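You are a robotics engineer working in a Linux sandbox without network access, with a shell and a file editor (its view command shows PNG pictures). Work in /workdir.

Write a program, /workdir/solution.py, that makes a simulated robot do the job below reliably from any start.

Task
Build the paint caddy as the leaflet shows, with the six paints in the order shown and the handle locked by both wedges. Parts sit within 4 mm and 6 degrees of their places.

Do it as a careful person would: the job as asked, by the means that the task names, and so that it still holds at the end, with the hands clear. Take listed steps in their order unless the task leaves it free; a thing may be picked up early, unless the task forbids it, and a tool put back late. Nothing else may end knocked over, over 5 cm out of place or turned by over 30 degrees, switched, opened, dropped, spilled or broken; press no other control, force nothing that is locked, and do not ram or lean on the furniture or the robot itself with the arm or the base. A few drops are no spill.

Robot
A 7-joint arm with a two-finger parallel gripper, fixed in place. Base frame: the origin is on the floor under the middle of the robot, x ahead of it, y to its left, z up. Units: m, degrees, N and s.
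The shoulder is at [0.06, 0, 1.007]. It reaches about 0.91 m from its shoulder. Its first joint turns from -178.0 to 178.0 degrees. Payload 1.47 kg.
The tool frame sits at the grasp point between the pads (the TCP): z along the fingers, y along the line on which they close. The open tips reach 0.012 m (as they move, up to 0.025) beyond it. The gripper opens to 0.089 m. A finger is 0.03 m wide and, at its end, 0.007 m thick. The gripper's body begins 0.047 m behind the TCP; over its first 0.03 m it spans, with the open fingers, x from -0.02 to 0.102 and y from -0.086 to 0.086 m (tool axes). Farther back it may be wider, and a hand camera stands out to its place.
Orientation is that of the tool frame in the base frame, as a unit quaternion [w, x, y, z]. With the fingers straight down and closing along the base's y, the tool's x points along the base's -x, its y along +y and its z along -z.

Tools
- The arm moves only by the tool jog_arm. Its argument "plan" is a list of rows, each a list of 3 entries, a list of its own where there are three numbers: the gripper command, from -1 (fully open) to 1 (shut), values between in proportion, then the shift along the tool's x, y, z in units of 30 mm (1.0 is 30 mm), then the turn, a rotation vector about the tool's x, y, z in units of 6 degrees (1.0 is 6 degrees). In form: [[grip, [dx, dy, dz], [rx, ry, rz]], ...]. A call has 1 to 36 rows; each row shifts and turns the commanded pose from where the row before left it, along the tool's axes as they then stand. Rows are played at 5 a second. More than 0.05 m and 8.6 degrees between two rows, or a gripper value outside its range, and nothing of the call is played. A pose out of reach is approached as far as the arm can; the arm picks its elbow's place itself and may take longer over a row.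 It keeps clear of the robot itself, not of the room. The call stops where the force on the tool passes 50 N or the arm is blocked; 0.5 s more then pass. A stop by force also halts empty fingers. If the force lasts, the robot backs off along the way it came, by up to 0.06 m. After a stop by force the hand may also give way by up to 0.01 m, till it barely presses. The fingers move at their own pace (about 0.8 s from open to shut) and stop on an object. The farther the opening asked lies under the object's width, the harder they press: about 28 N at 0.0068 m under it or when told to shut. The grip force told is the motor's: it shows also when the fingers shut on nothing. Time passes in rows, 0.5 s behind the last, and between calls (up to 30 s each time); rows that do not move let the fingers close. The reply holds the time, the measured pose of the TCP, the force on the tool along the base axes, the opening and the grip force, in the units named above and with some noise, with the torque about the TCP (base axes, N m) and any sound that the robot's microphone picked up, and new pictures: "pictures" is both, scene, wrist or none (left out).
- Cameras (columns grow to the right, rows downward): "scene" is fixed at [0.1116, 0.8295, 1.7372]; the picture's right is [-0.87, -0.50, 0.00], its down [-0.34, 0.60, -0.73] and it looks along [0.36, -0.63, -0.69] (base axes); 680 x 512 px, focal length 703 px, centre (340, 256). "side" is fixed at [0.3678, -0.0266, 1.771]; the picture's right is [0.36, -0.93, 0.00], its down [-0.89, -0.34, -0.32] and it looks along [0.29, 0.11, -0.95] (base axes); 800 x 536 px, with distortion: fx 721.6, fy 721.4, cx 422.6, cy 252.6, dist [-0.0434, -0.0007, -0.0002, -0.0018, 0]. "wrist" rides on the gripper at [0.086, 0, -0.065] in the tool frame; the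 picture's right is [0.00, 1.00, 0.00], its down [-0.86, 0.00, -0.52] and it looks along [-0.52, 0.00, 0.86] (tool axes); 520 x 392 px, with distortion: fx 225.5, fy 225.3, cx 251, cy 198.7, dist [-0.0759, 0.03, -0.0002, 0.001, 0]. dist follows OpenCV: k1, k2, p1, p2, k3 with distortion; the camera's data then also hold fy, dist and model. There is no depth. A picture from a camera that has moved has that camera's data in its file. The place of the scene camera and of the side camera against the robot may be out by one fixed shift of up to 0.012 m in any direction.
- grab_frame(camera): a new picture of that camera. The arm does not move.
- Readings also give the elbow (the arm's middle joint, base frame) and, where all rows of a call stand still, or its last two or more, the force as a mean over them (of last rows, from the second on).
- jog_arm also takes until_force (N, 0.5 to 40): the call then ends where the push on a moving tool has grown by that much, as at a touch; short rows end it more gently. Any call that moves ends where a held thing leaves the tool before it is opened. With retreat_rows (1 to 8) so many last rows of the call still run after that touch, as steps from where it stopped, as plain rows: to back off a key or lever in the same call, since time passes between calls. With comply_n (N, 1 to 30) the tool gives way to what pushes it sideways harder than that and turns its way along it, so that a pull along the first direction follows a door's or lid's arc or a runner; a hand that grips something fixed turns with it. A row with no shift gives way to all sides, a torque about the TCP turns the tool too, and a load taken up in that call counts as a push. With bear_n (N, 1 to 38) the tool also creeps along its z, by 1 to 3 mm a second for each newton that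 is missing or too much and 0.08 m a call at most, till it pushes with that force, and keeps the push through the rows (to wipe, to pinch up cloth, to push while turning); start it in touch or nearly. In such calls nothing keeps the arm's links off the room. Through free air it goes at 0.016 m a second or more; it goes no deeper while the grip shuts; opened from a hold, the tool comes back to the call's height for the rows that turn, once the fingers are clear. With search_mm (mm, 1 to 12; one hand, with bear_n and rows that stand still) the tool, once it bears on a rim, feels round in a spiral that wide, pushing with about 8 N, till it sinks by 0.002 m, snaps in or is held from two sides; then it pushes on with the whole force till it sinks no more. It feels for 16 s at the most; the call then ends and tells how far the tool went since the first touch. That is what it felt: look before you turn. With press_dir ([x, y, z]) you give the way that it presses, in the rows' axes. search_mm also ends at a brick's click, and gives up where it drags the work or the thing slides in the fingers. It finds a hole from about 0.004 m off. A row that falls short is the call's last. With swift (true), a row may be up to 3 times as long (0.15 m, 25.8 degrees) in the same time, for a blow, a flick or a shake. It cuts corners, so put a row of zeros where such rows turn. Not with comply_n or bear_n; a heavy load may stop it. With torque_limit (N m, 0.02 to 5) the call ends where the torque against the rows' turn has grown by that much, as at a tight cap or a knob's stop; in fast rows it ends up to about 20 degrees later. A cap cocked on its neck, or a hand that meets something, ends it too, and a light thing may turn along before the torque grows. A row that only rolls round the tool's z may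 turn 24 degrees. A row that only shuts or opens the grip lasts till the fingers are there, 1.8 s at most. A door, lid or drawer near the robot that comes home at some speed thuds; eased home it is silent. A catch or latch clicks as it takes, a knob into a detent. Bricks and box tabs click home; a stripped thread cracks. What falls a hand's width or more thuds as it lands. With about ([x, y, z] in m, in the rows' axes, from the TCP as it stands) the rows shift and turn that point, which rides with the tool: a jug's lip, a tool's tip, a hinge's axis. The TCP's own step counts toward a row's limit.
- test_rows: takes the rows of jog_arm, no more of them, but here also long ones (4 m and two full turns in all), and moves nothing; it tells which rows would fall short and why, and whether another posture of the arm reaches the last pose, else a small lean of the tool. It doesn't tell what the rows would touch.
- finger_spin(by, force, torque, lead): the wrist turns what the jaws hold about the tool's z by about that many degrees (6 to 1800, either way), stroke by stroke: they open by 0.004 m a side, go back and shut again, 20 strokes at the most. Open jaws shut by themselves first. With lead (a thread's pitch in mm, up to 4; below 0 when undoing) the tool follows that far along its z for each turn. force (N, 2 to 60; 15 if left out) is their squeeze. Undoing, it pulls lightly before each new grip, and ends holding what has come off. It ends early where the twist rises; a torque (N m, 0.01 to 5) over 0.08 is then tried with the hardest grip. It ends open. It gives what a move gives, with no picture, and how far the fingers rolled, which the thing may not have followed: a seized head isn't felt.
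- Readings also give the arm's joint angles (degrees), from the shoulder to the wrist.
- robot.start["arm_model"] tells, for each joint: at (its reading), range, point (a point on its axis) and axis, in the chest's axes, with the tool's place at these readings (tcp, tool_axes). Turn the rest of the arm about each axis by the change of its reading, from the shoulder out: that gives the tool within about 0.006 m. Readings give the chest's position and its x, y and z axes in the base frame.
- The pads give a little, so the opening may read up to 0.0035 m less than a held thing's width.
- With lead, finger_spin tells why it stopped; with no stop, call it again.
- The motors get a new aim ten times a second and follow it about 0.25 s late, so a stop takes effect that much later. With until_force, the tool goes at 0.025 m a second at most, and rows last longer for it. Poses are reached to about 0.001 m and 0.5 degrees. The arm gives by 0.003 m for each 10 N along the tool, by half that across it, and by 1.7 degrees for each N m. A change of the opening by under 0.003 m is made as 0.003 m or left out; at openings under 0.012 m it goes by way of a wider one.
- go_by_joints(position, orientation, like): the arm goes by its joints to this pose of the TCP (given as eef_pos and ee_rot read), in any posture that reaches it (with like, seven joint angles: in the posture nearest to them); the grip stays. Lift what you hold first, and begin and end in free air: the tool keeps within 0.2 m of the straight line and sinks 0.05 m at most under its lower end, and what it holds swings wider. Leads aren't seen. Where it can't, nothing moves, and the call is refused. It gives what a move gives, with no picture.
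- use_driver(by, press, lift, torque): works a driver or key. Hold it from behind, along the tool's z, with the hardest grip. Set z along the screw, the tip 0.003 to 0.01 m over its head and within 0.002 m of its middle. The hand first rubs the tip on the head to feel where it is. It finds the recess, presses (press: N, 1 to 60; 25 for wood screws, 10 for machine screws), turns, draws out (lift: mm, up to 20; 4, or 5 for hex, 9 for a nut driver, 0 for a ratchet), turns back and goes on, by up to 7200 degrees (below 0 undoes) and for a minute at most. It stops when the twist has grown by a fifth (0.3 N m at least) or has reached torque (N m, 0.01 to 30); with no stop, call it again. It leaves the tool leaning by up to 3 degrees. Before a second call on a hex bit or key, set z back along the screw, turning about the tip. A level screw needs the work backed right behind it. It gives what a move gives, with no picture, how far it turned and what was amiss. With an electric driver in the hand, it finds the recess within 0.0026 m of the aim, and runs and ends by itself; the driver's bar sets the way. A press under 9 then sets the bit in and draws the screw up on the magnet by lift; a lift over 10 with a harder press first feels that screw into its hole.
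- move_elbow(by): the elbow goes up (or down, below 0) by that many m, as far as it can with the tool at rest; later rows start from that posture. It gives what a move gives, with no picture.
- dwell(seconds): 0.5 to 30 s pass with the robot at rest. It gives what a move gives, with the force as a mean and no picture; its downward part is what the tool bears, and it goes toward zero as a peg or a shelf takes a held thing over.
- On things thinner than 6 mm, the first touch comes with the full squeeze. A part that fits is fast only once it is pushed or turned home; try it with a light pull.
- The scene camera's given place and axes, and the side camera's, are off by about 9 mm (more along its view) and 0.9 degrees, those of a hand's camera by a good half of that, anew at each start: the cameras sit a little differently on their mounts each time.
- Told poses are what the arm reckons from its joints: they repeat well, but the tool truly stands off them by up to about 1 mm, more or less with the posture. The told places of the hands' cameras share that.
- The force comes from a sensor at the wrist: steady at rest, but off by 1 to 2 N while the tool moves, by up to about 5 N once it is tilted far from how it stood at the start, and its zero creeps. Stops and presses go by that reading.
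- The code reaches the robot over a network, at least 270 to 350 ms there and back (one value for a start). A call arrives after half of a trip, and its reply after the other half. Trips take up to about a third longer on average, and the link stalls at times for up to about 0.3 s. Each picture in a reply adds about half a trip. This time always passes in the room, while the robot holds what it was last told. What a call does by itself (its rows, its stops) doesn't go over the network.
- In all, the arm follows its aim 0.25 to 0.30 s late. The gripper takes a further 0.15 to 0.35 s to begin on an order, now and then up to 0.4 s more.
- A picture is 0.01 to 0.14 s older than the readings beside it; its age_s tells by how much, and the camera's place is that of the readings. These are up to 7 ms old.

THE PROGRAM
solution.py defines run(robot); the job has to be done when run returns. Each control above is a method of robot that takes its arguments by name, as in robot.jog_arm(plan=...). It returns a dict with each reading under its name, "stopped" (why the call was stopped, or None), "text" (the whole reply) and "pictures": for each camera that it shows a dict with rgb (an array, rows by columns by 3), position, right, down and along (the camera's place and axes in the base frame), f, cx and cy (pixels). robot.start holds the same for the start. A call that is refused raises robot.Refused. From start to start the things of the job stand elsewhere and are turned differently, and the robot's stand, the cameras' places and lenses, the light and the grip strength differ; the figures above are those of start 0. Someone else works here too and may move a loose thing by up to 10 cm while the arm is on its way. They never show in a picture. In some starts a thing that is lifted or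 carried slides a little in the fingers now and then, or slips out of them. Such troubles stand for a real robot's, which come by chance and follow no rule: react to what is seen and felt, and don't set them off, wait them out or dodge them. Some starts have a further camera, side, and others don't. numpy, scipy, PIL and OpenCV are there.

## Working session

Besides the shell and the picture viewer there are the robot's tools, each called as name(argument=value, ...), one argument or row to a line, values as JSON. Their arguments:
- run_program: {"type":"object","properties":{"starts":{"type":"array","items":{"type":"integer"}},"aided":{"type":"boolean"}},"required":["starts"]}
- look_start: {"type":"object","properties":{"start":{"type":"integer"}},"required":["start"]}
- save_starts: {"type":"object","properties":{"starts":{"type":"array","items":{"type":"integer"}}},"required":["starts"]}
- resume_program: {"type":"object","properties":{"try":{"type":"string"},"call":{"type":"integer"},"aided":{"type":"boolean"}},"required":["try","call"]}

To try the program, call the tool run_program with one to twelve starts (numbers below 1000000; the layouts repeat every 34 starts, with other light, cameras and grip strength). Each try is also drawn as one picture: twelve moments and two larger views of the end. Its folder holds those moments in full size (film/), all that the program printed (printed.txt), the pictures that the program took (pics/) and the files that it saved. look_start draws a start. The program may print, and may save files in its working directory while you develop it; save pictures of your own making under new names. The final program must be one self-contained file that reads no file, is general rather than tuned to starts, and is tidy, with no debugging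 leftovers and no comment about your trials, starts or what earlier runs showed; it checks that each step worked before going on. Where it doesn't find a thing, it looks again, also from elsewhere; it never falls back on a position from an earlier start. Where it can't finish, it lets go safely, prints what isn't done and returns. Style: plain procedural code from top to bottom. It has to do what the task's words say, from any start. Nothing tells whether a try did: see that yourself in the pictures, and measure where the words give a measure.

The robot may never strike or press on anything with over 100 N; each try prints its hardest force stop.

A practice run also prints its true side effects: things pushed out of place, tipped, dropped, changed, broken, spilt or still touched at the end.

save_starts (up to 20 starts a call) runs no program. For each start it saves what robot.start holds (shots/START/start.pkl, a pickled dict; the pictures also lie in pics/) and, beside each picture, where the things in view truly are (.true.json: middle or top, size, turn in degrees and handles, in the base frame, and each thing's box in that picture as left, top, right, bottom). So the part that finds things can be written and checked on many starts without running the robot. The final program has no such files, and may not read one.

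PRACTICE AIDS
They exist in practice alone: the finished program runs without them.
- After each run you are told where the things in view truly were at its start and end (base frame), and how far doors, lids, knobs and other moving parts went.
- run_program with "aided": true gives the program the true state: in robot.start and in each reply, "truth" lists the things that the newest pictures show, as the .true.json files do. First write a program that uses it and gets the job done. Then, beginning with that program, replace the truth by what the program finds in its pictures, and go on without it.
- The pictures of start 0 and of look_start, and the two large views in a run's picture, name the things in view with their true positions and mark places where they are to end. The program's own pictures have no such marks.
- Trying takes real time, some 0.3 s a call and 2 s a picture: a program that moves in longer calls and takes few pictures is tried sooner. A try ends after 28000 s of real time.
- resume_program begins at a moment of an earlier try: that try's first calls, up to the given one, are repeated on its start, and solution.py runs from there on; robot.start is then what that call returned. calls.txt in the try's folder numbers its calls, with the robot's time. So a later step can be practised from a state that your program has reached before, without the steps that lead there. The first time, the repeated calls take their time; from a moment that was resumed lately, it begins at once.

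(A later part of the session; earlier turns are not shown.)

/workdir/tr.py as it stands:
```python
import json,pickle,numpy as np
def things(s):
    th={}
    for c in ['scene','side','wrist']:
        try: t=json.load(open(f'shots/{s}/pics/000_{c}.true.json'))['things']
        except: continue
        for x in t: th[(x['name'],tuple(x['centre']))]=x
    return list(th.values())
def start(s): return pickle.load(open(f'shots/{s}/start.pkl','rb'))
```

run_program(
  starts=[123,124,125,126,127,128,129,130,131,132,133],
)

```text
start 123: the program ran to its end; ended at 1070 s after 393 calls; force stops 0; side effects: none; picture: runs/039_start123/film.png
truly, at the start (base frame, m): caddy side middle [0.697, 0.215, 0.774], turned -90.0 degrees; caddy side middle [0.752, 0.215, 0.774], turned -90.0 degrees; caddy divider middle [0.807, 0.215, 0.774], turned -90.0 degrees; bottle deck middle [0.775, -0.295, 0.762], turned -90.0 degrees; sealed red paint middle [0.662, -0.365, 0.799], turned -82.0 degrees; sealed orange paint middle [0.592, -0.225, 0.799], turned -104.0 degrees; sealed yellow paint middle [0.662, -0.295, 0.799], turned -70.0 degrees; sealed green paint middle [0.592, -0.365, 0.799], turned -95.0 degrees; sealed blue paint middle [0.662, -0.225, 0.799], turned -78.0 degrees; sealed purple paint middle [0.592, -0.295, 0.799], turned -108.0 degrees; caddy handle middle [0.602, -0.04, 0.765], turned -90.0 degrees; handle wedge middle [0.607, 0.175, 0.778], turned -90.0 degrees; handle wedge middle [0.607, 0.25, 0.778], turned -90.0 degrees
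truly, at the end (base frame, m): caddy side middle [0.694, -0.04, 0.783], turned -90.0 degrees; caddy side middle [0.788, -0.04, 0.783], turned -90.0 degrees; caddy divider middle [0.742, -0.04, 0.783], turned -90.0 degrees; bottle deck middle [0.741, -0.04, 0.812], turned -90.0 degrees; sealed red paint middle [0.718, 0.014, 0.808], turned -82.0 degrees; sealed orange paint middle [0.717, -0.039, 0.808], turned -104.0 degrees; sealed yellow paint middle [0.719, -0.094, 0.808], turned -70.0 degrees; sealed green paint middle [0.765, 0.014, 0.808], turned -95.0 degrees; sealed blue paint middle [0.766, -0.04, 0.808], turned -78.0 degrees; sealed purple paint middle [0.765, -0.093, 0.808], turned -107.0 degrees; caddy handle middle [0.741, -0.039, 0.905], turned -90.0 degrees; handle wedge middle [0.742, -0.139, 0.914], turned -89.0 degrees; handle wedge middle [0.74, 0.06, 0.914], turned -90.0 degrees; caddy base middle [0.741, -0.04, 0.836], turned -90.0 degrees; paint caddy work board middle [0.697, -0.04, 0.757], turned -90.0 degrees; paint caddy leaflet middle [1.042, -0.173, 0.873], turned -77.0 degrees
The caddy is built.

start 124: the program ran to its end; ended at 991 s after 378 calls; force stops 0; side effects: none; picture: runs/039_start124/film.png
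truly, at the start (base frame, m): caddy side middle [0.597, 0.265, 0.774], turned -90.0 degrees; caddy side middle [0.652, 0.265, 0.774], turned -90.0 degrees; caddy divider middle [0.707, 0.265, 0.774], turned -90.0 degrees; bottle deck middle [0.675, -0.245, 0.762], turned -90.0 degrees; sealed red paint middle [0.562, -0.315, 0.799], turned -82.0 degrees; sealed orange paint middle [0.492, -0.175, 0.799], turned -104.0 degrees; sealed yellow paint middle [0.562, -0.245, 0.799], turned -70.0 degrees; sealed green paint middle [0.492, -0.315, 0.799], turned -95.0 degrees; sealed blue paint middle [0.562, -0.175, 0.799], turned -78.0 degrees; sealed purple paint middle [0.492, -0.245, 0.799], turned -108.0 degrees; caddy handle middle [0.502, 0.01, 0.765], turned -90.0 degrees; handle wedge middle [0.507, 0.225, 0.778], turned -90.0 degrees; handle wedge middle [0.507, 0.3, 0.778], turned -90.0 degrees; caddy base middle [0.642, 0.01, 0.836], turned -90.0 degrees; paint caddy work board middle [0.597, 0.01, 0.757], turned -90.0 degrees
truly, at the end (base frame, m): caddy side middle [0.596, 0.009, 0.783], turned -90.0 degrees; caddy side middle [0.69, 0.009, 0.783], turned -90.0 degrees; caddy divider middle [0.643, 0.009, 0.783], turned -90.0 degrees; bottle deck middle [0.643, 0.009, 0.812], turned -90.0 degrees; sealed red paint middle [0.62, 0.063, 0.808], turned -82.0 degrees; sealed orange paint middle [0.62, 0.008, 0.808], turned -104.0 degrees; sealed yellow paint middle [0.62, -0.044, 0.808], turned -69.0 degrees; sealed green paint middle [0.667, 0.063, 0.808], turned -95.0 degrees; sealed blue paint middle [0.667, 0.01, 0.808], turned -78.0 degrees; sealed purple paint middle [0.667, -0.044, 0.808], turned -108.0 degrees; caddy handle middle [0.642, 0.009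, 0.905], turned -90.0 degrees; handle wedge middle [0.642, -0.091, 0.914], turned -89.0 degrees; handle wedge middle [0.642, 0.109, 0.914], turned -90.0 degrees; caddy base middle [0.643, 0.01, 0.836], turned -90.0 degrees; paint caddy work board middle [0.597, 0.01, 0.757], turned -90.0 degrees; paint caddy leaflet middle [0.944, 0.032, 0.873], turned -70.0 degrees
The caddy is built.

start 125: the program ran to its end; ended at 1172 s after 422 calls; force stops 0; side effects: none; picture: runs/039_start125/film.png
truly, at the start (base frame, m): caddy side middle [0.647, 0.315, 0.774], turned -90.0 degrees; caddy side middle [0.702, 0.315, 0.774], turned -90.0 degrees; caddy divider middle [0.757, 0.315, 0.774], turned -90.0 degrees; bottle deck middle [0.725, -0.195, 0.762], turned -90.0 degrees; sealed red paint middle [0.612, -0.265, 0.799], turned -82.0 degrees; sealed orange paint middle [0.542, -0.125, 0.799], turned -104.0 degrees; sealed yellow paint middle [0.612, -0.195, 0.799], turned -70.0 degrees; sealed green paint middle [0.542, -0.265, 0.799], turned -95.0 degrees; sealed blue paint middle [0.612, -0.125, 0.799], turned -78.0 degrees; sealed purple paint middle [0.542, -0.195, 0.799], turned -108.0 degrees; caddy handle middle [0.552, 0.06, 0.765], turned -90.0 degrees; handle wedge middle [0.557, 0.275, 0.778], turned -90.0 degrees; handle wedge middle [0.557, 0.35, 0.778], turned -90.0 degrees; caddy base middle [0.692, 0.06, 0.836], turned -90.0 degrees; paint caddy work board middle [0.647, 0.06, 0.757], turned -90.0 degrees
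truly, at the end (base frame, m): caddy side middle [0.645, 0.06, 0.783], turned -91.0 degrees; caddy side middle [0.739, 0.059, 0.783], turned -91.0 degrees; caddy divider middle [0.692, 0.061, 0.783], turned -91.0 degrees; bottle deck middle [0.691, 0.06, 0.812], turned -91.0 degrees; sealed red paint middle [0.669, 0.114, 0.808], turned -83.0 degrees; sealed orange paint middle [0.667, 0.061, 0.808], turned -105.0 degrees; sealed yellow paint middle [0.666, 0.006, 0.808], turned -70.0 degrees; sealed green paint middle [0.714, 0.114, 0.808], turned -97.0 degrees; sealed blue paint middle [0.716, 0.059, 0.808], turned -82.0 degrees; sealed purple paint middle [0.715, 0.006, 0.808], turned -104.0 degrees; caddy handle middle [0.692, 0.06, 0.905], turned -91.0 degrees; handle wedge middle [0.69, -0.039, 0.914], turned -91.0 degrees; handle wedge middle [0.693, 0.159, 0.914], turned -91.0 degrees; caddy base middle [0.692, 0.06, 0.836], turned -91.0 degrees; paint caddy work board middle [0.647, 0.06, 0.757], turned -90.0 degrees; paint caddy leaflet middle [1.007, 0.081, 0.873], turned -104.0 degrees
blue paint: it slipped out of the fingers
handle: it has slid in the fingers
The caddy is built.

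start 126: the program ran to its end; ended at 1179 s after 432 calls; force stops 0; side effects: none; picture: runs/039_start126/film.png
truly, at the start (base frame, m): caddy side middle [0.547, 0.315, 0.774], turned -90.0 degrees; caddy side middle [0.602, 0.315, 0.774], turned -90.0 degrees; caddy divider middle [0.657, 0.315, 0.774], turned -90.0 degrees; bottle deck middle [0.625, -0.195, 0.762], turned -90.0 degrees; sealed red paint middle [0.512, -0.265, 0.799], turned -82.0 degrees; sealed orange paint middle [0.442, -0.125, 0.799], turned -104.0 degrees; sealed yellow paint middle [0.512, -0.195, 0.799], turned -70.0 degrees; sealed green paint middle [0.442, -0.265, 0.799], turned -95.0 degrees; sealed blue paint middle [0.512, -0.125, 0.799], turned -78.0 degrees; sealed purple paint middle [0.442, -0.195, 0.799], turned -108.0 degrees; caddy handle middle [0.452, 0.06, 0.765], turned -90.0 degrees; handle wedge middle [0.457, 0.275, 0.778], turned -90.0 degrees; handle wedge middle [0.457, 0.35, 0.778], turned -90.0 degrees
truly, at the end (base frame, m): caddy side middle [0.544, 0.06, 0.783], turned -90.0 degrees; caddy side middle [0.638, 0.059, 0.783], turned -90.0 degrees; caddy divider middle [0.591, 0.06, 0.783], turned -90.0 degrees; bottle deck middle [0.591, 0.059, 0.812], turned -90.0 degrees; sealed red paint middle [0.568, 0.113, 0.808], turned -82.0 degrees; sealed orange paint middle [0.566, 0.059, 0.808], turned -104.0 degrees; sealed yellow paint middle [0.568, 0.004, 0.808], turned -70.0 degrees; sealed green paint middle [0.614, 0.113, 0.808], turned -95.0 degrees; sealed blue paint middle [0.615, 0.058, 0.808], turned -75.0 degrees; sealed purple paint middle [0.614, 0.004, 0.808], turned -111.0 degrees; caddy handle middle [0.591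, 0.059, 0.905], turned -90.0 degrees; handle wedge middle [0.59, -0.04, 0.914], turned -90.0 degrees; handle wedge middle [0.591, 0.158, 0.914], turned -90.0 degrees; caddy base middle [0.591, 0.06, 0.836], turned -90.0 degrees; paint caddy work board middle [0.547, 0.06, 0.757], turned -90.0 degrees; paint caddy leaflet middle [0.853, 0.105, 0.873], turned -89.0 degrees
blue paint: it slipped out of the fingers
handle: it slipped out of the fingers
The caddy is built.

start 127: the program ran to its end; ended at 1071 s after 394 calls; force stops 0; side effects: none; picture: runs/039_start127/film.png
truly, at the start (base frame, m): caddy side middle [0.597, 0.415, 0.774], turned -90.0 degrees; caddy side middle [0.652, 0.415, 0.774], turned -90.0 degrees; caddy divider middle [0.707, 0.415, 0.774], turned -90.0 degrees; bottle deck middle [0.675, -0.095, 0.762], turned -90.0 degrees; sealed red paint middle [0.562, -0.165, 0.799], turned -82.0 degrees; sealed orange paint middle [0.492, -0.025, 0.799], turned -104.0 degrees; sealed yellow paint middle [0.562, -0.095, 0.799], turned -70.0 degrees; sealed green paint middle [0.492, -0.165, 0.799], turned -95.0 degrees; sealed blue paint middle [0.562, -0.025, 0.799], turned -78.0 degrees; sealed purple paint middle [0.492, -0.095, 0.799], turned -108.0 degrees; caddy handle middle [0.502, 0.16, 0.765], turned -90.0 degrees; handle wedge middle [0.507, 0.375, 0.778], turned -90.0 degrees; handle wedge middle [0.507, 0.45, 0.778], turned -90.0 degrees
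truly, at the end (base frame, m): caddy side middle [0.595, 0.16, 0.783], turned -90.0 degrees; caddy side middle [0.688, 0.16, 0.783], turned -90.0 degrees; caddy divider middle [0.641, 0.161, 0.783], turned -90.0 degrees; bottle deck middle [0.641, 0.16, 0.812], turned -90.0 degrees; sealed red paint middle [0.617, 0.215, 0.808], turned -81.0 degrees; sealed orange paint middle [0.618, 0.158, 0.808], turned -99.0 degrees; sealed yellow paint middle [0.618, 0.106, 0.808], turned -69.0 degrees; sealed green paint middle [0.663, 0.214, 0.808], turned -99.0 degrees; sealed blue paint middle [0.664, 0.16, 0.808], turned -78.0 degrees; sealed purple paint middle [0.664, 0.106, 0.808], turned -107.0 degrees; caddy handle middle [0.641, 0.159, 0.905], turned -90.0 degrees; handle wedge middle [0.641, 0.059, 0.914], turned -90.0 degrees; handle wedge middle [0.64, 0.259, 0.914], turned -91.0 degrees; caddy base middle [0.641, 0.16, 0.836], turned -90.0 degrees; paint caddy work board middle [0.597, 0.16, 0.757], turned -90.0 degrees; paint caddy leaflet middle [0.967, 0.235, 0.873], turned -98.0 degrees
The caddy is built.

start 128: the program ran to its end; ended at 1090 s after 414 calls; force stops 0; side effects: none; picture: runs/039_start128/film.png
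truly, at the start (base frame, m): caddy side middle [0.647, 0.365, 0.774], turned -90.0 degrees; caddy side middle [0.702, 0.365, 0.774], turned -90.0 degrees; caddy divider middle [0.757, 0.365, 0.774], turned -90.0 degrees; bottle deck middle [0.725, -0.145, 0.762], turned -90.0 degrees; sealed red paint middle [0.612, -0.215, 0.799], turned -82.0 degrees; sealed orange paint middle [0.542, -0.075, 0.799], turned -104.0 degrees; sealed yellow paint middle [0.612, -0.145, 0.799], turned -70.0 degrees; sealed green paint middle [0.542, -0.215, 0.799], turned -95.0 degrees; sealed blue paint middle [0.612, -0.075, 0.799], turned -78.0 degrees; sealed purple paint middle [0.542, -0.145, 0.799], turned -108.0 degrees; caddy handle middle [0.552, 0.11, 0.765], turned -90.0 degrees; handle wedge middle [0.557, 0.325, 0.778], turned -90.0 degrees; handle wedge middle [0.557, 0.4, 0.778], turned -90.0 degrees
truly, at the end (base frame, m): caddy side middle [0.645, 0.108, 0.783], turned -90.0 degrees; caddy side middle [0.739, 0.109, 0.783], turned -90.0 degrees; caddy divider middle [0.692, 0.109, 0.783], turned -90.0 degrees; bottle deck middle [0.692, 0.109, 0.812], turned -90.0 degrees; sealed red paint middle [0.669, 0.163, 0.808], turned -81.0 degrees; sealed orange paint middle [0.668, 0.11, 0.808], turned -103.0 degrees; sealed yellow paint middle [0.669, 0.055, 0.808], turned -70.0 degrees; sealed green paint middle [0.714, 0.163, 0.808], turned -96.0 degrees; sealed blue paint middle [0.715, 0.109, 0.808], turned -78.0 degrees; sealed purple paint middle [0.717, 0.055, 0.808], turned -108.0 degrees; caddy handle middle [0.692, 0.109, 0.905], turned -90.0 degrees; handle wedge middle [0.693, 0.009, 0.914], turned -89.0 degrees; handle wedge middle [0.691, 0.208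, 0.914], turned -90.0 degrees; caddy base middle [0.692, 0.109, 0.836], turned -90.0 degrees; paint caddy work board middle [0.647, 0.11, 0.757], turned -90.0 degrees; paint caddy leaflet middle [1.023, 0.147, 0.873], turned -89.0 degrees
The caddy is built.

start 129: the program ran to its end; ended at 1125 s after 416 calls; force stops 0; side effects: none; picture: runs/039_start129/film.png
truly, at the start (base frame, m): caddy side middle [0.697, 0.265, 0.774], turned -90.0 degrees; caddy side middle [0.752, 0.265, 0.774], turned -90.0 degrees; caddy divider middle [0.807, 0.265, 0.774], turned -90.0 degrees; bottle deck middle [0.775, -0.245, 0.762], turned -90.0 degrees; sealed red paint middle [0.662, -0.315, 0.799], turned -82.0 degrees; sealed orange paint middle [0.592, -0.175, 0.799], turned -104.0 degrees; sealed yellow paint middle [0.662, -0.245, 0.799], turned -70.0 degrees; sealed green paint middle [0.592, -0.315, 0.799], turned -95.0 degrees; sealed blue paint middle [0.662, -0.175, 0.799], turned -78.0 degrees; sealed purple paint middle [0.592, -0.245, 0.799], turned -108.0 degrees; caddy handle middle [0.602, 0.01, 0.765], turned -90.0 degrees; handle wedge middle [0.607, 0.225, 0.778], turned -90.0 degrees; handle wedge middle [0.607, 0.3, 0.778], turned -90.0 degrees; caddy base middle [0.742, 0.01, 0.836], turned -90.0 degrees; paint caddy work board middle [0.697, 0.01, 0.757], turned -90.0 degrees
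truly, at the end (base frame, m): caddy side middle [0.693, 0.009, 0.783], turned -90.0 degrees; caddy side middle [0.787, 0.009, 0.783], turned -90.0 degrees; caddy divider middle [0.741, 0.009, 0.783], turned -90.0 degrees; bottle deck middle [0.74, 0.009, 0.812], turned -90.0 degrees; sealed red paint middle [0.717, 0.062, 0.808], turned -82.0 degrees; sealed orange paint middle [0.717, 0.01, 0.808], turned -104.0 degrees; sealed yellow paint middle [0.717, -0.045, 0.808], turned -70.0 degrees; sealed green paint middle [0.762, 0.063, 0.808], turned -96.0 degrees; sealed blue paint middle [0.764, 0.009, 0.808], turned -78.0 degrees; sealed purple paint middle [0.763, -0.045, 0.808], turned -113.0 degrees; caddy handle middle [0.74, 0.01, 0.905], turned -90.0 degrees; handle wedge middle [0.74, -0.089, 0.914], turned -90.0 degrees; handle wedge middle [0.74, 0.11, 0.914], turned -90.0 degrees; caddy base middle [0.741, 0.009, 0.836], turned -90.0 degrees; paint caddy work board middle [0.696, 0.01, 0.757], turned -90.0 degrees; paint caddy leaflet middle [1.046, 0.015, 0.873], turned -93.0 degrees
The caddy is built.

start 130: the program ran to its end; ended at 1071 s after 408 calls; force stops 0; side effects: none; picture: runs/039_start130/film.png
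truly, at the start (base frame, m): caddy side middle [0.647, 0.215, 0.774], turned -90.0 degrees; caddy side middle [0.702, 0.215, 0.774], turned -90.0 degrees; caddy divider middle [0.757, 0.215, 0.774], turned -90.0 degrees; bottle deck middle [0.725, -0.295, 0.762], turned -90.0 degrees; sealed red paint middle [0.612, -0.365, 0.799], turned -82.0 degrees; sealed orange paint middle [0.542, -0.225, 0.799], turned -104.0 degrees; sealed yellow paint middle [0.612, -0.295, 0.799], turned -70.0 degrees; sealed green paint middle [0.542, -0.365, 0.799], turned -95.0 degrees; sealed blue paint middle [0.612, -0.225, 0.799], turned -78.0 degrees; sealed purple paint middle [0.542, -0.295, 0.799], turned -108.0 degrees; caddy handle middle [0.552, -0.04, 0.765], turned -90.0 degrees; handle wedge middle [0.557, 0.175, 0.778], turned -90.0 degrees; handle wedge middle [0.557, 0.25, 0.778], turned -90.0 degrees; caddy base middle [0.692, -0.04, 0.836], turned -90.0 degrees; paint caddy work board middle [0.647, -0.04, 0.757], turned -90.0 degrees
truly, at the end (base frame, m): caddy side middle [0.645, -0.041, 0.783], turned -90.0 degrees; caddy side middle [0.738, -0.042, 0.783], turned -90.0 degrees; caddy divider middle [0.691, -0.041, 0.783], turned -90.0 degrees; bottle deck middle [0.691, -0.041, 0.812], turned -90.0 degrees; sealed red paint middle [0.668, 0.013, 0.808], turned -83.0 degrees; sealed orange paint middle [0.667, -0.041, 0.808], turned -104.0 degrees; sealed yellow paint middle [0.667, -0.094, 0.808], turned -70.0 degrees; sealed green paint middle [0.714, 0.013, 0.808], turned -94.0 degrees; sealed blue paint middle [0.715, -0.04, 0.808], turned -78.0 degrees; sealed purple paint middle [0.713, -0.095, 0.808], turned -109.0 degrees; caddy handle middle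 [0.691, -0.04, 0.905], turned -91.0 degrees; handle wedge middle [0.69, -0.139, 0.914], turned -90.0 degrees; handle wedge middle [0.692, 0.06, 0.914], turned -91.0 degrees; caddy base middle [0.691, -0.041, 0.836], turned -90.0 degrees; paint caddy work board middle [0.647, -0.04, 0.757], turned -90.0 degrees; paint caddy leaflet middle [0.99, -0.078, 0.873], turned -100.0 degrees
front side: it has moved in the fingers
The caddy is built.

start 131: the program ran to its end; ended at 1016 s after 382 calls; force stops 0; side effects: none; picture: runs/039_start131/film.png
truly, at the start (base frame, m): caddy side middle [0.547, 0.265, 0.774], turned -90.0 degrees; caddy side middle [0.602, 0.265, 0.774], turned -90.0 degrees; caddy divider middle [0.657, 0.265, 0.774], turned -90.0 degrees; bottle deck middle [0.625, -0.245, 0.762], turned -90.0 degrees; sealed red paint middle [0.512, -0.315, 0.799], turned -82.0 degrees; sealed orange paint middle [0.442, -0.175, 0.799], turned -104.0 degrees; sealed yellow paint middle [0.512, -0.245, 0.799], turned -70.0 degrees; sealed green paint middle [0.442, -0.315, 0.799], turned -95.0 degrees; sealed blue paint middle [0.512, -0.175, 0.799], turned -78.0 degrees; sealed purple paint middle [0.442, -0.245, 0.799], turned -108.0 degrees; caddy handle middle [0.452, 0.01, 0.765], turned -90.0 degrees; handle wedge middle [0.457, 0.225, 0.778], turned -90.0 degrees; handle wedge middle [0.457, 0.3, 0.778], turned -90.0 degrees; caddy base middle [0.592, 0.01, 0.836], turned -90.0 degrees; paint caddy work board middle [0.547, 0.01, 0.757], turned -90.0 degrees
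truly, at the end (base frame, m): caddy side middle [0.545, 0.01, 0.783], turned -91.0 degrees; caddy side middle [0.639, 0.009, 0.783], turned -91.0 degrees; caddy divider middle [0.592, 0.009, 0.783], turned -91.0 degrees; bottle deck middle [0.591, 0.01, 0.812], turned -91.0 degrees; sealed red paint middle [0.57, 0.064, 0.808], turned -83.0 degrees; sealed orange paint middle [0.568, 0.01, 0.808], turned -102.0 degrees; sealed yellow paint middle [0.566, -0.044, 0.808], turned -67.0 degrees; sealed green paint middle [0.617, 0.064, 0.808], turned -96.0 degrees; sealed blue paint middle [0.616, 0.009, 0.808], turned -79.0 degrees; sealed purple paint middle [0.613, -0.045, 0.808], turned -108.0 degrees; caddy handle middle [0.592, 0.01, 0.905], turned -91.0 degrees; handle wedge middle [0.589, -0.09, 0.914], turned -91.0 degrees; handle wedge middle [0.593, 0.11, 0.914], turned -91.0 degrees; caddy base middle [0.592, 0.01, 0.836], turned -91.0 degrees; paint caddy work board middle [0.547, 0.01, 0.757], turned -90.0 degrees; paint caddy leaflet middle [0.853, -0.101, 0.873], turned -100.0 degrees
divider: it has moved in the fingers
The caddy is built.

start 132: the program ran to its end; ended at 1027 s after 383 calls; force stops 0; side effects: none; picture: runs/039_start132/film.png
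truly, at the start (base frame, m): caddy side middle [0.647, 0.315, 0.774], turned -90.0 degrees; caddy side middle [0.702, 0.315, 0.774], turned -90.0 degrees; caddy divider middle [0.757, 0.315, 0.774], turned -90.0 degrees; bottle deck middle [0.725, -0.195, 0.762], turned -90.0 degrees; sealed red paint middle [0.612, -0.265, 0.799], turned -82.0 degrees; sealed orange paint middle [0.542, -0.125, 0.799], turned -104.0 degrees; sealed yellow paint middle [0.612, -0.195, 0.799], turned -70.0 degrees; sealed green paint middle [0.542, -0.265, 0.799], turned -95.0 degrees; sealed blue paint middle [0.612, -0.125, 0.799], turned -78.0 degrees; sealed purple paint middle [0.542, -0.195, 0.799], turned -108.0 degrees; caddy handle middle [0.552, 0.06, 0.765], turned -90.0 degrees; handle wedge middle [0.557, 0.275, 0.778], turned -90.0 degrees; handle wedge middle [0.557, 0.35, 0.778], turned -90.0 degrees; caddy base middle [0.692, 0.06, 0.836], turned -90.0 degrees; paint caddy work board middle [0.647, 0.06, 0.757], turned -90.0 degrees
truly, at the end (base frame, m): caddy side middle [0.646, 0.059, 0.783], turned -90.0 degrees; caddy side middle [0.74, 0.059, 0.783], turned -90.0 degrees; caddy divider middle [0.693, 0.06, 0.783], turned -90.0 degrees; bottle deck middle [0.692, 0.059, 0.812], turned -90.0 degrees; sealed red paint middle [0.669, 0.112, 0.808], turned -82.0 degrees; sealed orange paint middle [0.669, 0.06, 0.808], turned -104.0 degrees; sealed yellow paint middle [0.669, 0.006, 0.808], turned -70.0 degrees; sealed green paint middle [0.716, 0.113, 0.808], turned -95.0 degrees; sealed blue paint middle [0.717, 0.059, 0.808], turned -78.0 degrees; sealed purple paint middle [0.714, 0.005, 0.808], turned -108.0 degrees; caddy handle middle [0.692, 0.058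, 0.905], turned -90.0 degrees; handle wedge middle [0.692, -0.041, 0.914], turned -90.0 degrees; handle wedge middle [0.691, 0.158, 0.914], turned -90.0 degrees; caddy base middle [0.693, 0.06, 0.836], turned -90.0 degrees; paint caddy work board middle [0.647, 0.06, 0.757], turned -90.0 degrees; paint caddy leaflet middle [1.003, 0.135, 0.873], turned -93.0 degrees
The caddy is built.

start 133: the program ran to its end; ended at 1004 s after 369 calls; force stops 0; side effects: none; picture: runs/039_start133/film.png
truly, at the start (base frame, m): caddy side middle [0.547, 0.415, 0.774], turned -90.0 degrees; caddy side middle [0.602, 0.415, 0.774], turned -90.0 degrees; caddy divider middle [0.657, 0.415, 0.774], turned -90.0 degrees; bottle deck middle [0.625, -0.095, 0.762], turned -90.0 degrees; sealed red paint middle [0.512, -0.165, 0.799], turned -82.0 degrees; sealed orange paint middle [0.442, -0.025, 0.799], turned -104.0 degrees; sealed yellow paint middle [0.512, -0.095, 0.799], turned -70.0 degrees; sealed green paint middle [0.442, -0.165, 0.799], turned -95.0 degrees; sealed blue paint middle [0.512, -0.025, 0.799], turned -78.0 degrees; sealed purple paint middle [0.442, -0.095, 0.799], turned -108.0 degrees; caddy handle middle [0.452, 0.16, 0.765], turned -90.0 degrees; handle wedge middle [0.457, 0.375, 0.778], turned -90.0 degrees; handle wedge middle [0.457, 0.45, 0.778], turned -90.0 degrees; caddy base middle [0.592, 0.16, 0.836], turned -90.0 degrees; paint caddy work board middle [0.547, 0.16, 0.757], turned -90.0 degrees
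truly, at the end (base frame, m): caddy side middle [0.545, 0.16, 0.783], turned -90.0 degrees; caddy side middle [0.639, 0.161, 0.783], turned -90.0 degrees; caddy divider middle [0.592, 0.161, 0.783], turned -89.0 degrees; bottle deck middle [0.592, 0.161, 0.812], turned -89.0 degrees; sealed red paint middle [0.568, 0.215, 0.808], turned -82.0 degrees; sealed orange paint middle [0.568, 0.161, 0.808], turned -103.0 degrees; sealed yellow paint middle [0.57, 0.107, 0.808], turned -69.0 degrees; sealed green paint middle [0.615, 0.216, 0.808], turned -95.0 degrees; sealed blue paint middle [0.614, 0.161, 0.808], turned -78.0 degrees; sealed purple paint middle [0.614, 0.108, 0.808], turned -107.0 degrees; caddy handle middle [0.591, 0.161, 0.905], turned -90.0 degrees; handle wedge middle [0.592, 0.061, 0.914], turned -89.0 degrees; handle wedge middle [0.59, 0.26, 0.914], turned -90.0 degrees; caddy base middle [0.592, 0.16, 0.836], turned -90.0 degrees; paint caddy work board middle [0.547, 0.16, 0.757], turned -90.0 degrees; paint caddy leaflet middle [0.902, 0.227, 0.873], turned -110.0 degrees
The caddy is built.
```

```bash
cd /workdir && cmp solution.py runs/039_start133/solution.py && cmp solution.py runs/037_start100/solution.py && echo "same file" ; R="runs/037* runs/038* runs/039*"; for k in "slipped out" "moved in the fingers\|slid in the fingers" "jams" "met something\|stopped on its way" "no room" "does not go in" "slid in its windows" "missed"; do echo "$k: tries $(for r in $R; do grep -l "$k" $r/printed.txt; done | wc -l), times $(for r in $R; do grep "$k" $r/printed.txt; done | wc -l)"; done; ls runs/038_start121/film runs/038_start121/pics | head -30; cat leaf.py | head -30; ls shots | wc -l
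```

```text
same file
slipped out: tries 10, times 21
moved in the fingers\|slid in the fingers: tries 8, times 9
jams: tries 5, times 5
met something\|stopped on its way: tries 2, times 2
no room: tries 3, times 6
does not go in: tries 1, times 1
slid in its windows: tries 1, times 1
missed: tries 1, times 1
runs/038_start121/film:
00_0s.png
01_53s.png
02_96s.png
03_155s.png
04_222s.png
05_323s.png
06_456s.png
07_644s.png
08_890s.png
09_1050s.png
10_1230s.png
11_1403s.png

runs/038_start121/pics:
000_scene.json
000_scene.png
000_side.json
000_side.png
000_wrist.json
000_wrist.png
004_wrist.json
004_wrist.png
006_wrist.json
006_wrist.png
009_wrist.json
009_wrist.png
011_wrist.json
011_wrist.png
014_wrist.json
from tr import *
import cv2
from meas import *
# crop round the "from above" cell in each start's scene/side picture: the olive-brown patch with six coloured dots
ims=[]
for s in range(40):
    th=things(s); h=np.array([x for x in th if x['name']=='caddy handle'][0]['centre'])*1000
    best=None
    for c in ('side','scene'):
        v=load(f'shots/{s}/pics/000_{c}.png')
        A,B=np.meshgrid(np.arange(250,-330,-1.6),np.arange(150,-10,-1.6))
        P=np.c_[h[0]+140+190+B.ravel()*0.64,h[1]+A.ravel(),749+B.ravel()*0.77]
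        uv=proj(v,np.zeros(10),P).reshape(*A.shape,2).astype(np.float32)
        im=cv2.remap(np.ascontiguousarray(v['rgb']),uv[...,0],uv[...,1],cv2.INTER_CUBIC)
        sc=(im.sum(2)>0).mean()*np.abs(np.diff(uv,axis=0)).mean()
        if best is None or sc>best[0]: best=(sc,im)
    im=best[1].copy(); cv2.putText(im,str(s),(2,12),0,0.45,(255,0,0)); ims.append(im)
tile(ims,5,'pics/b.png')
40
```

View /workdir/runs/038_start121/film.png

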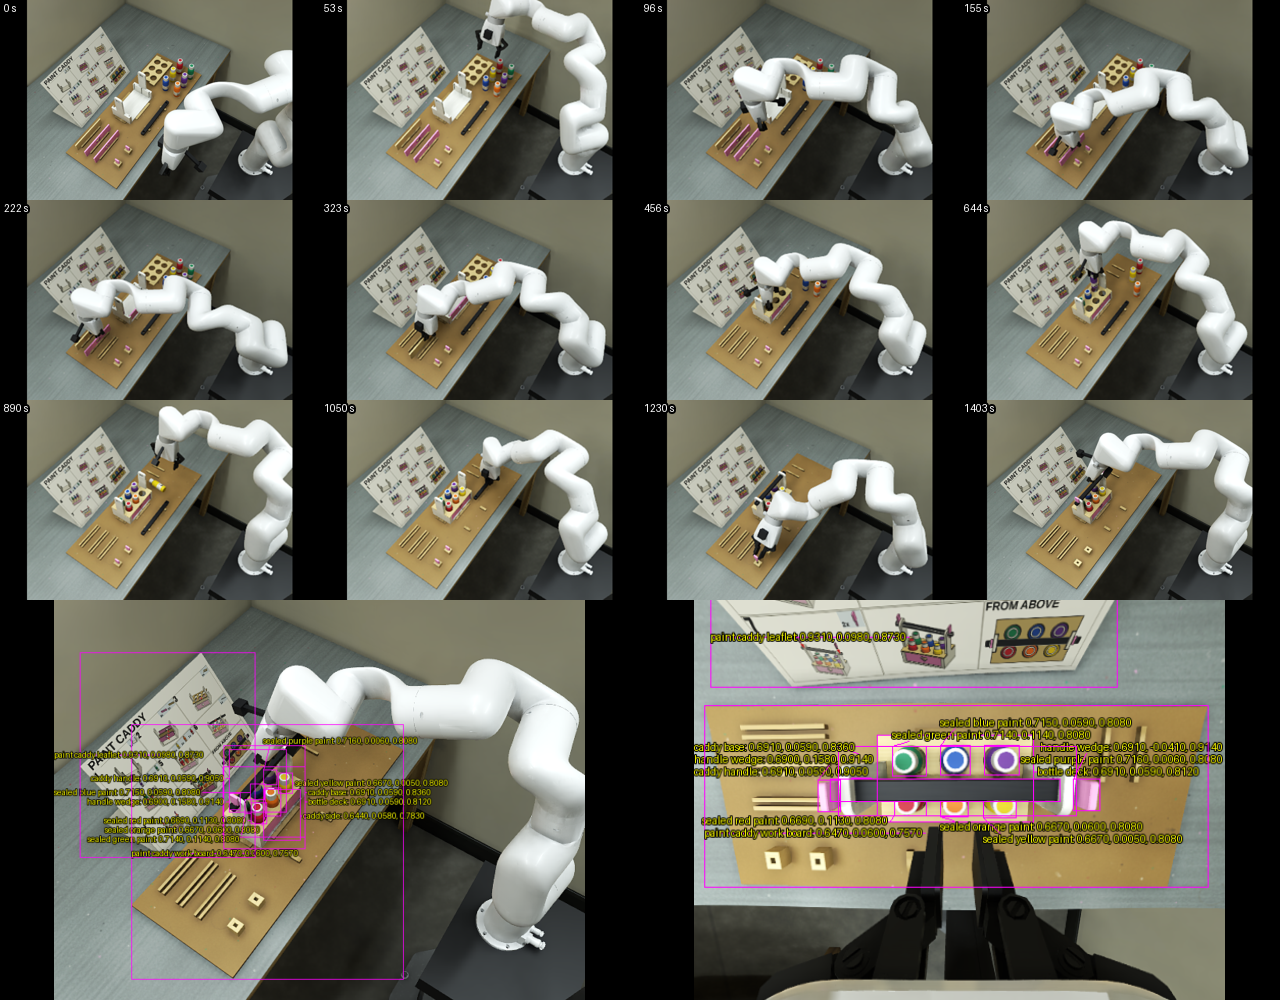

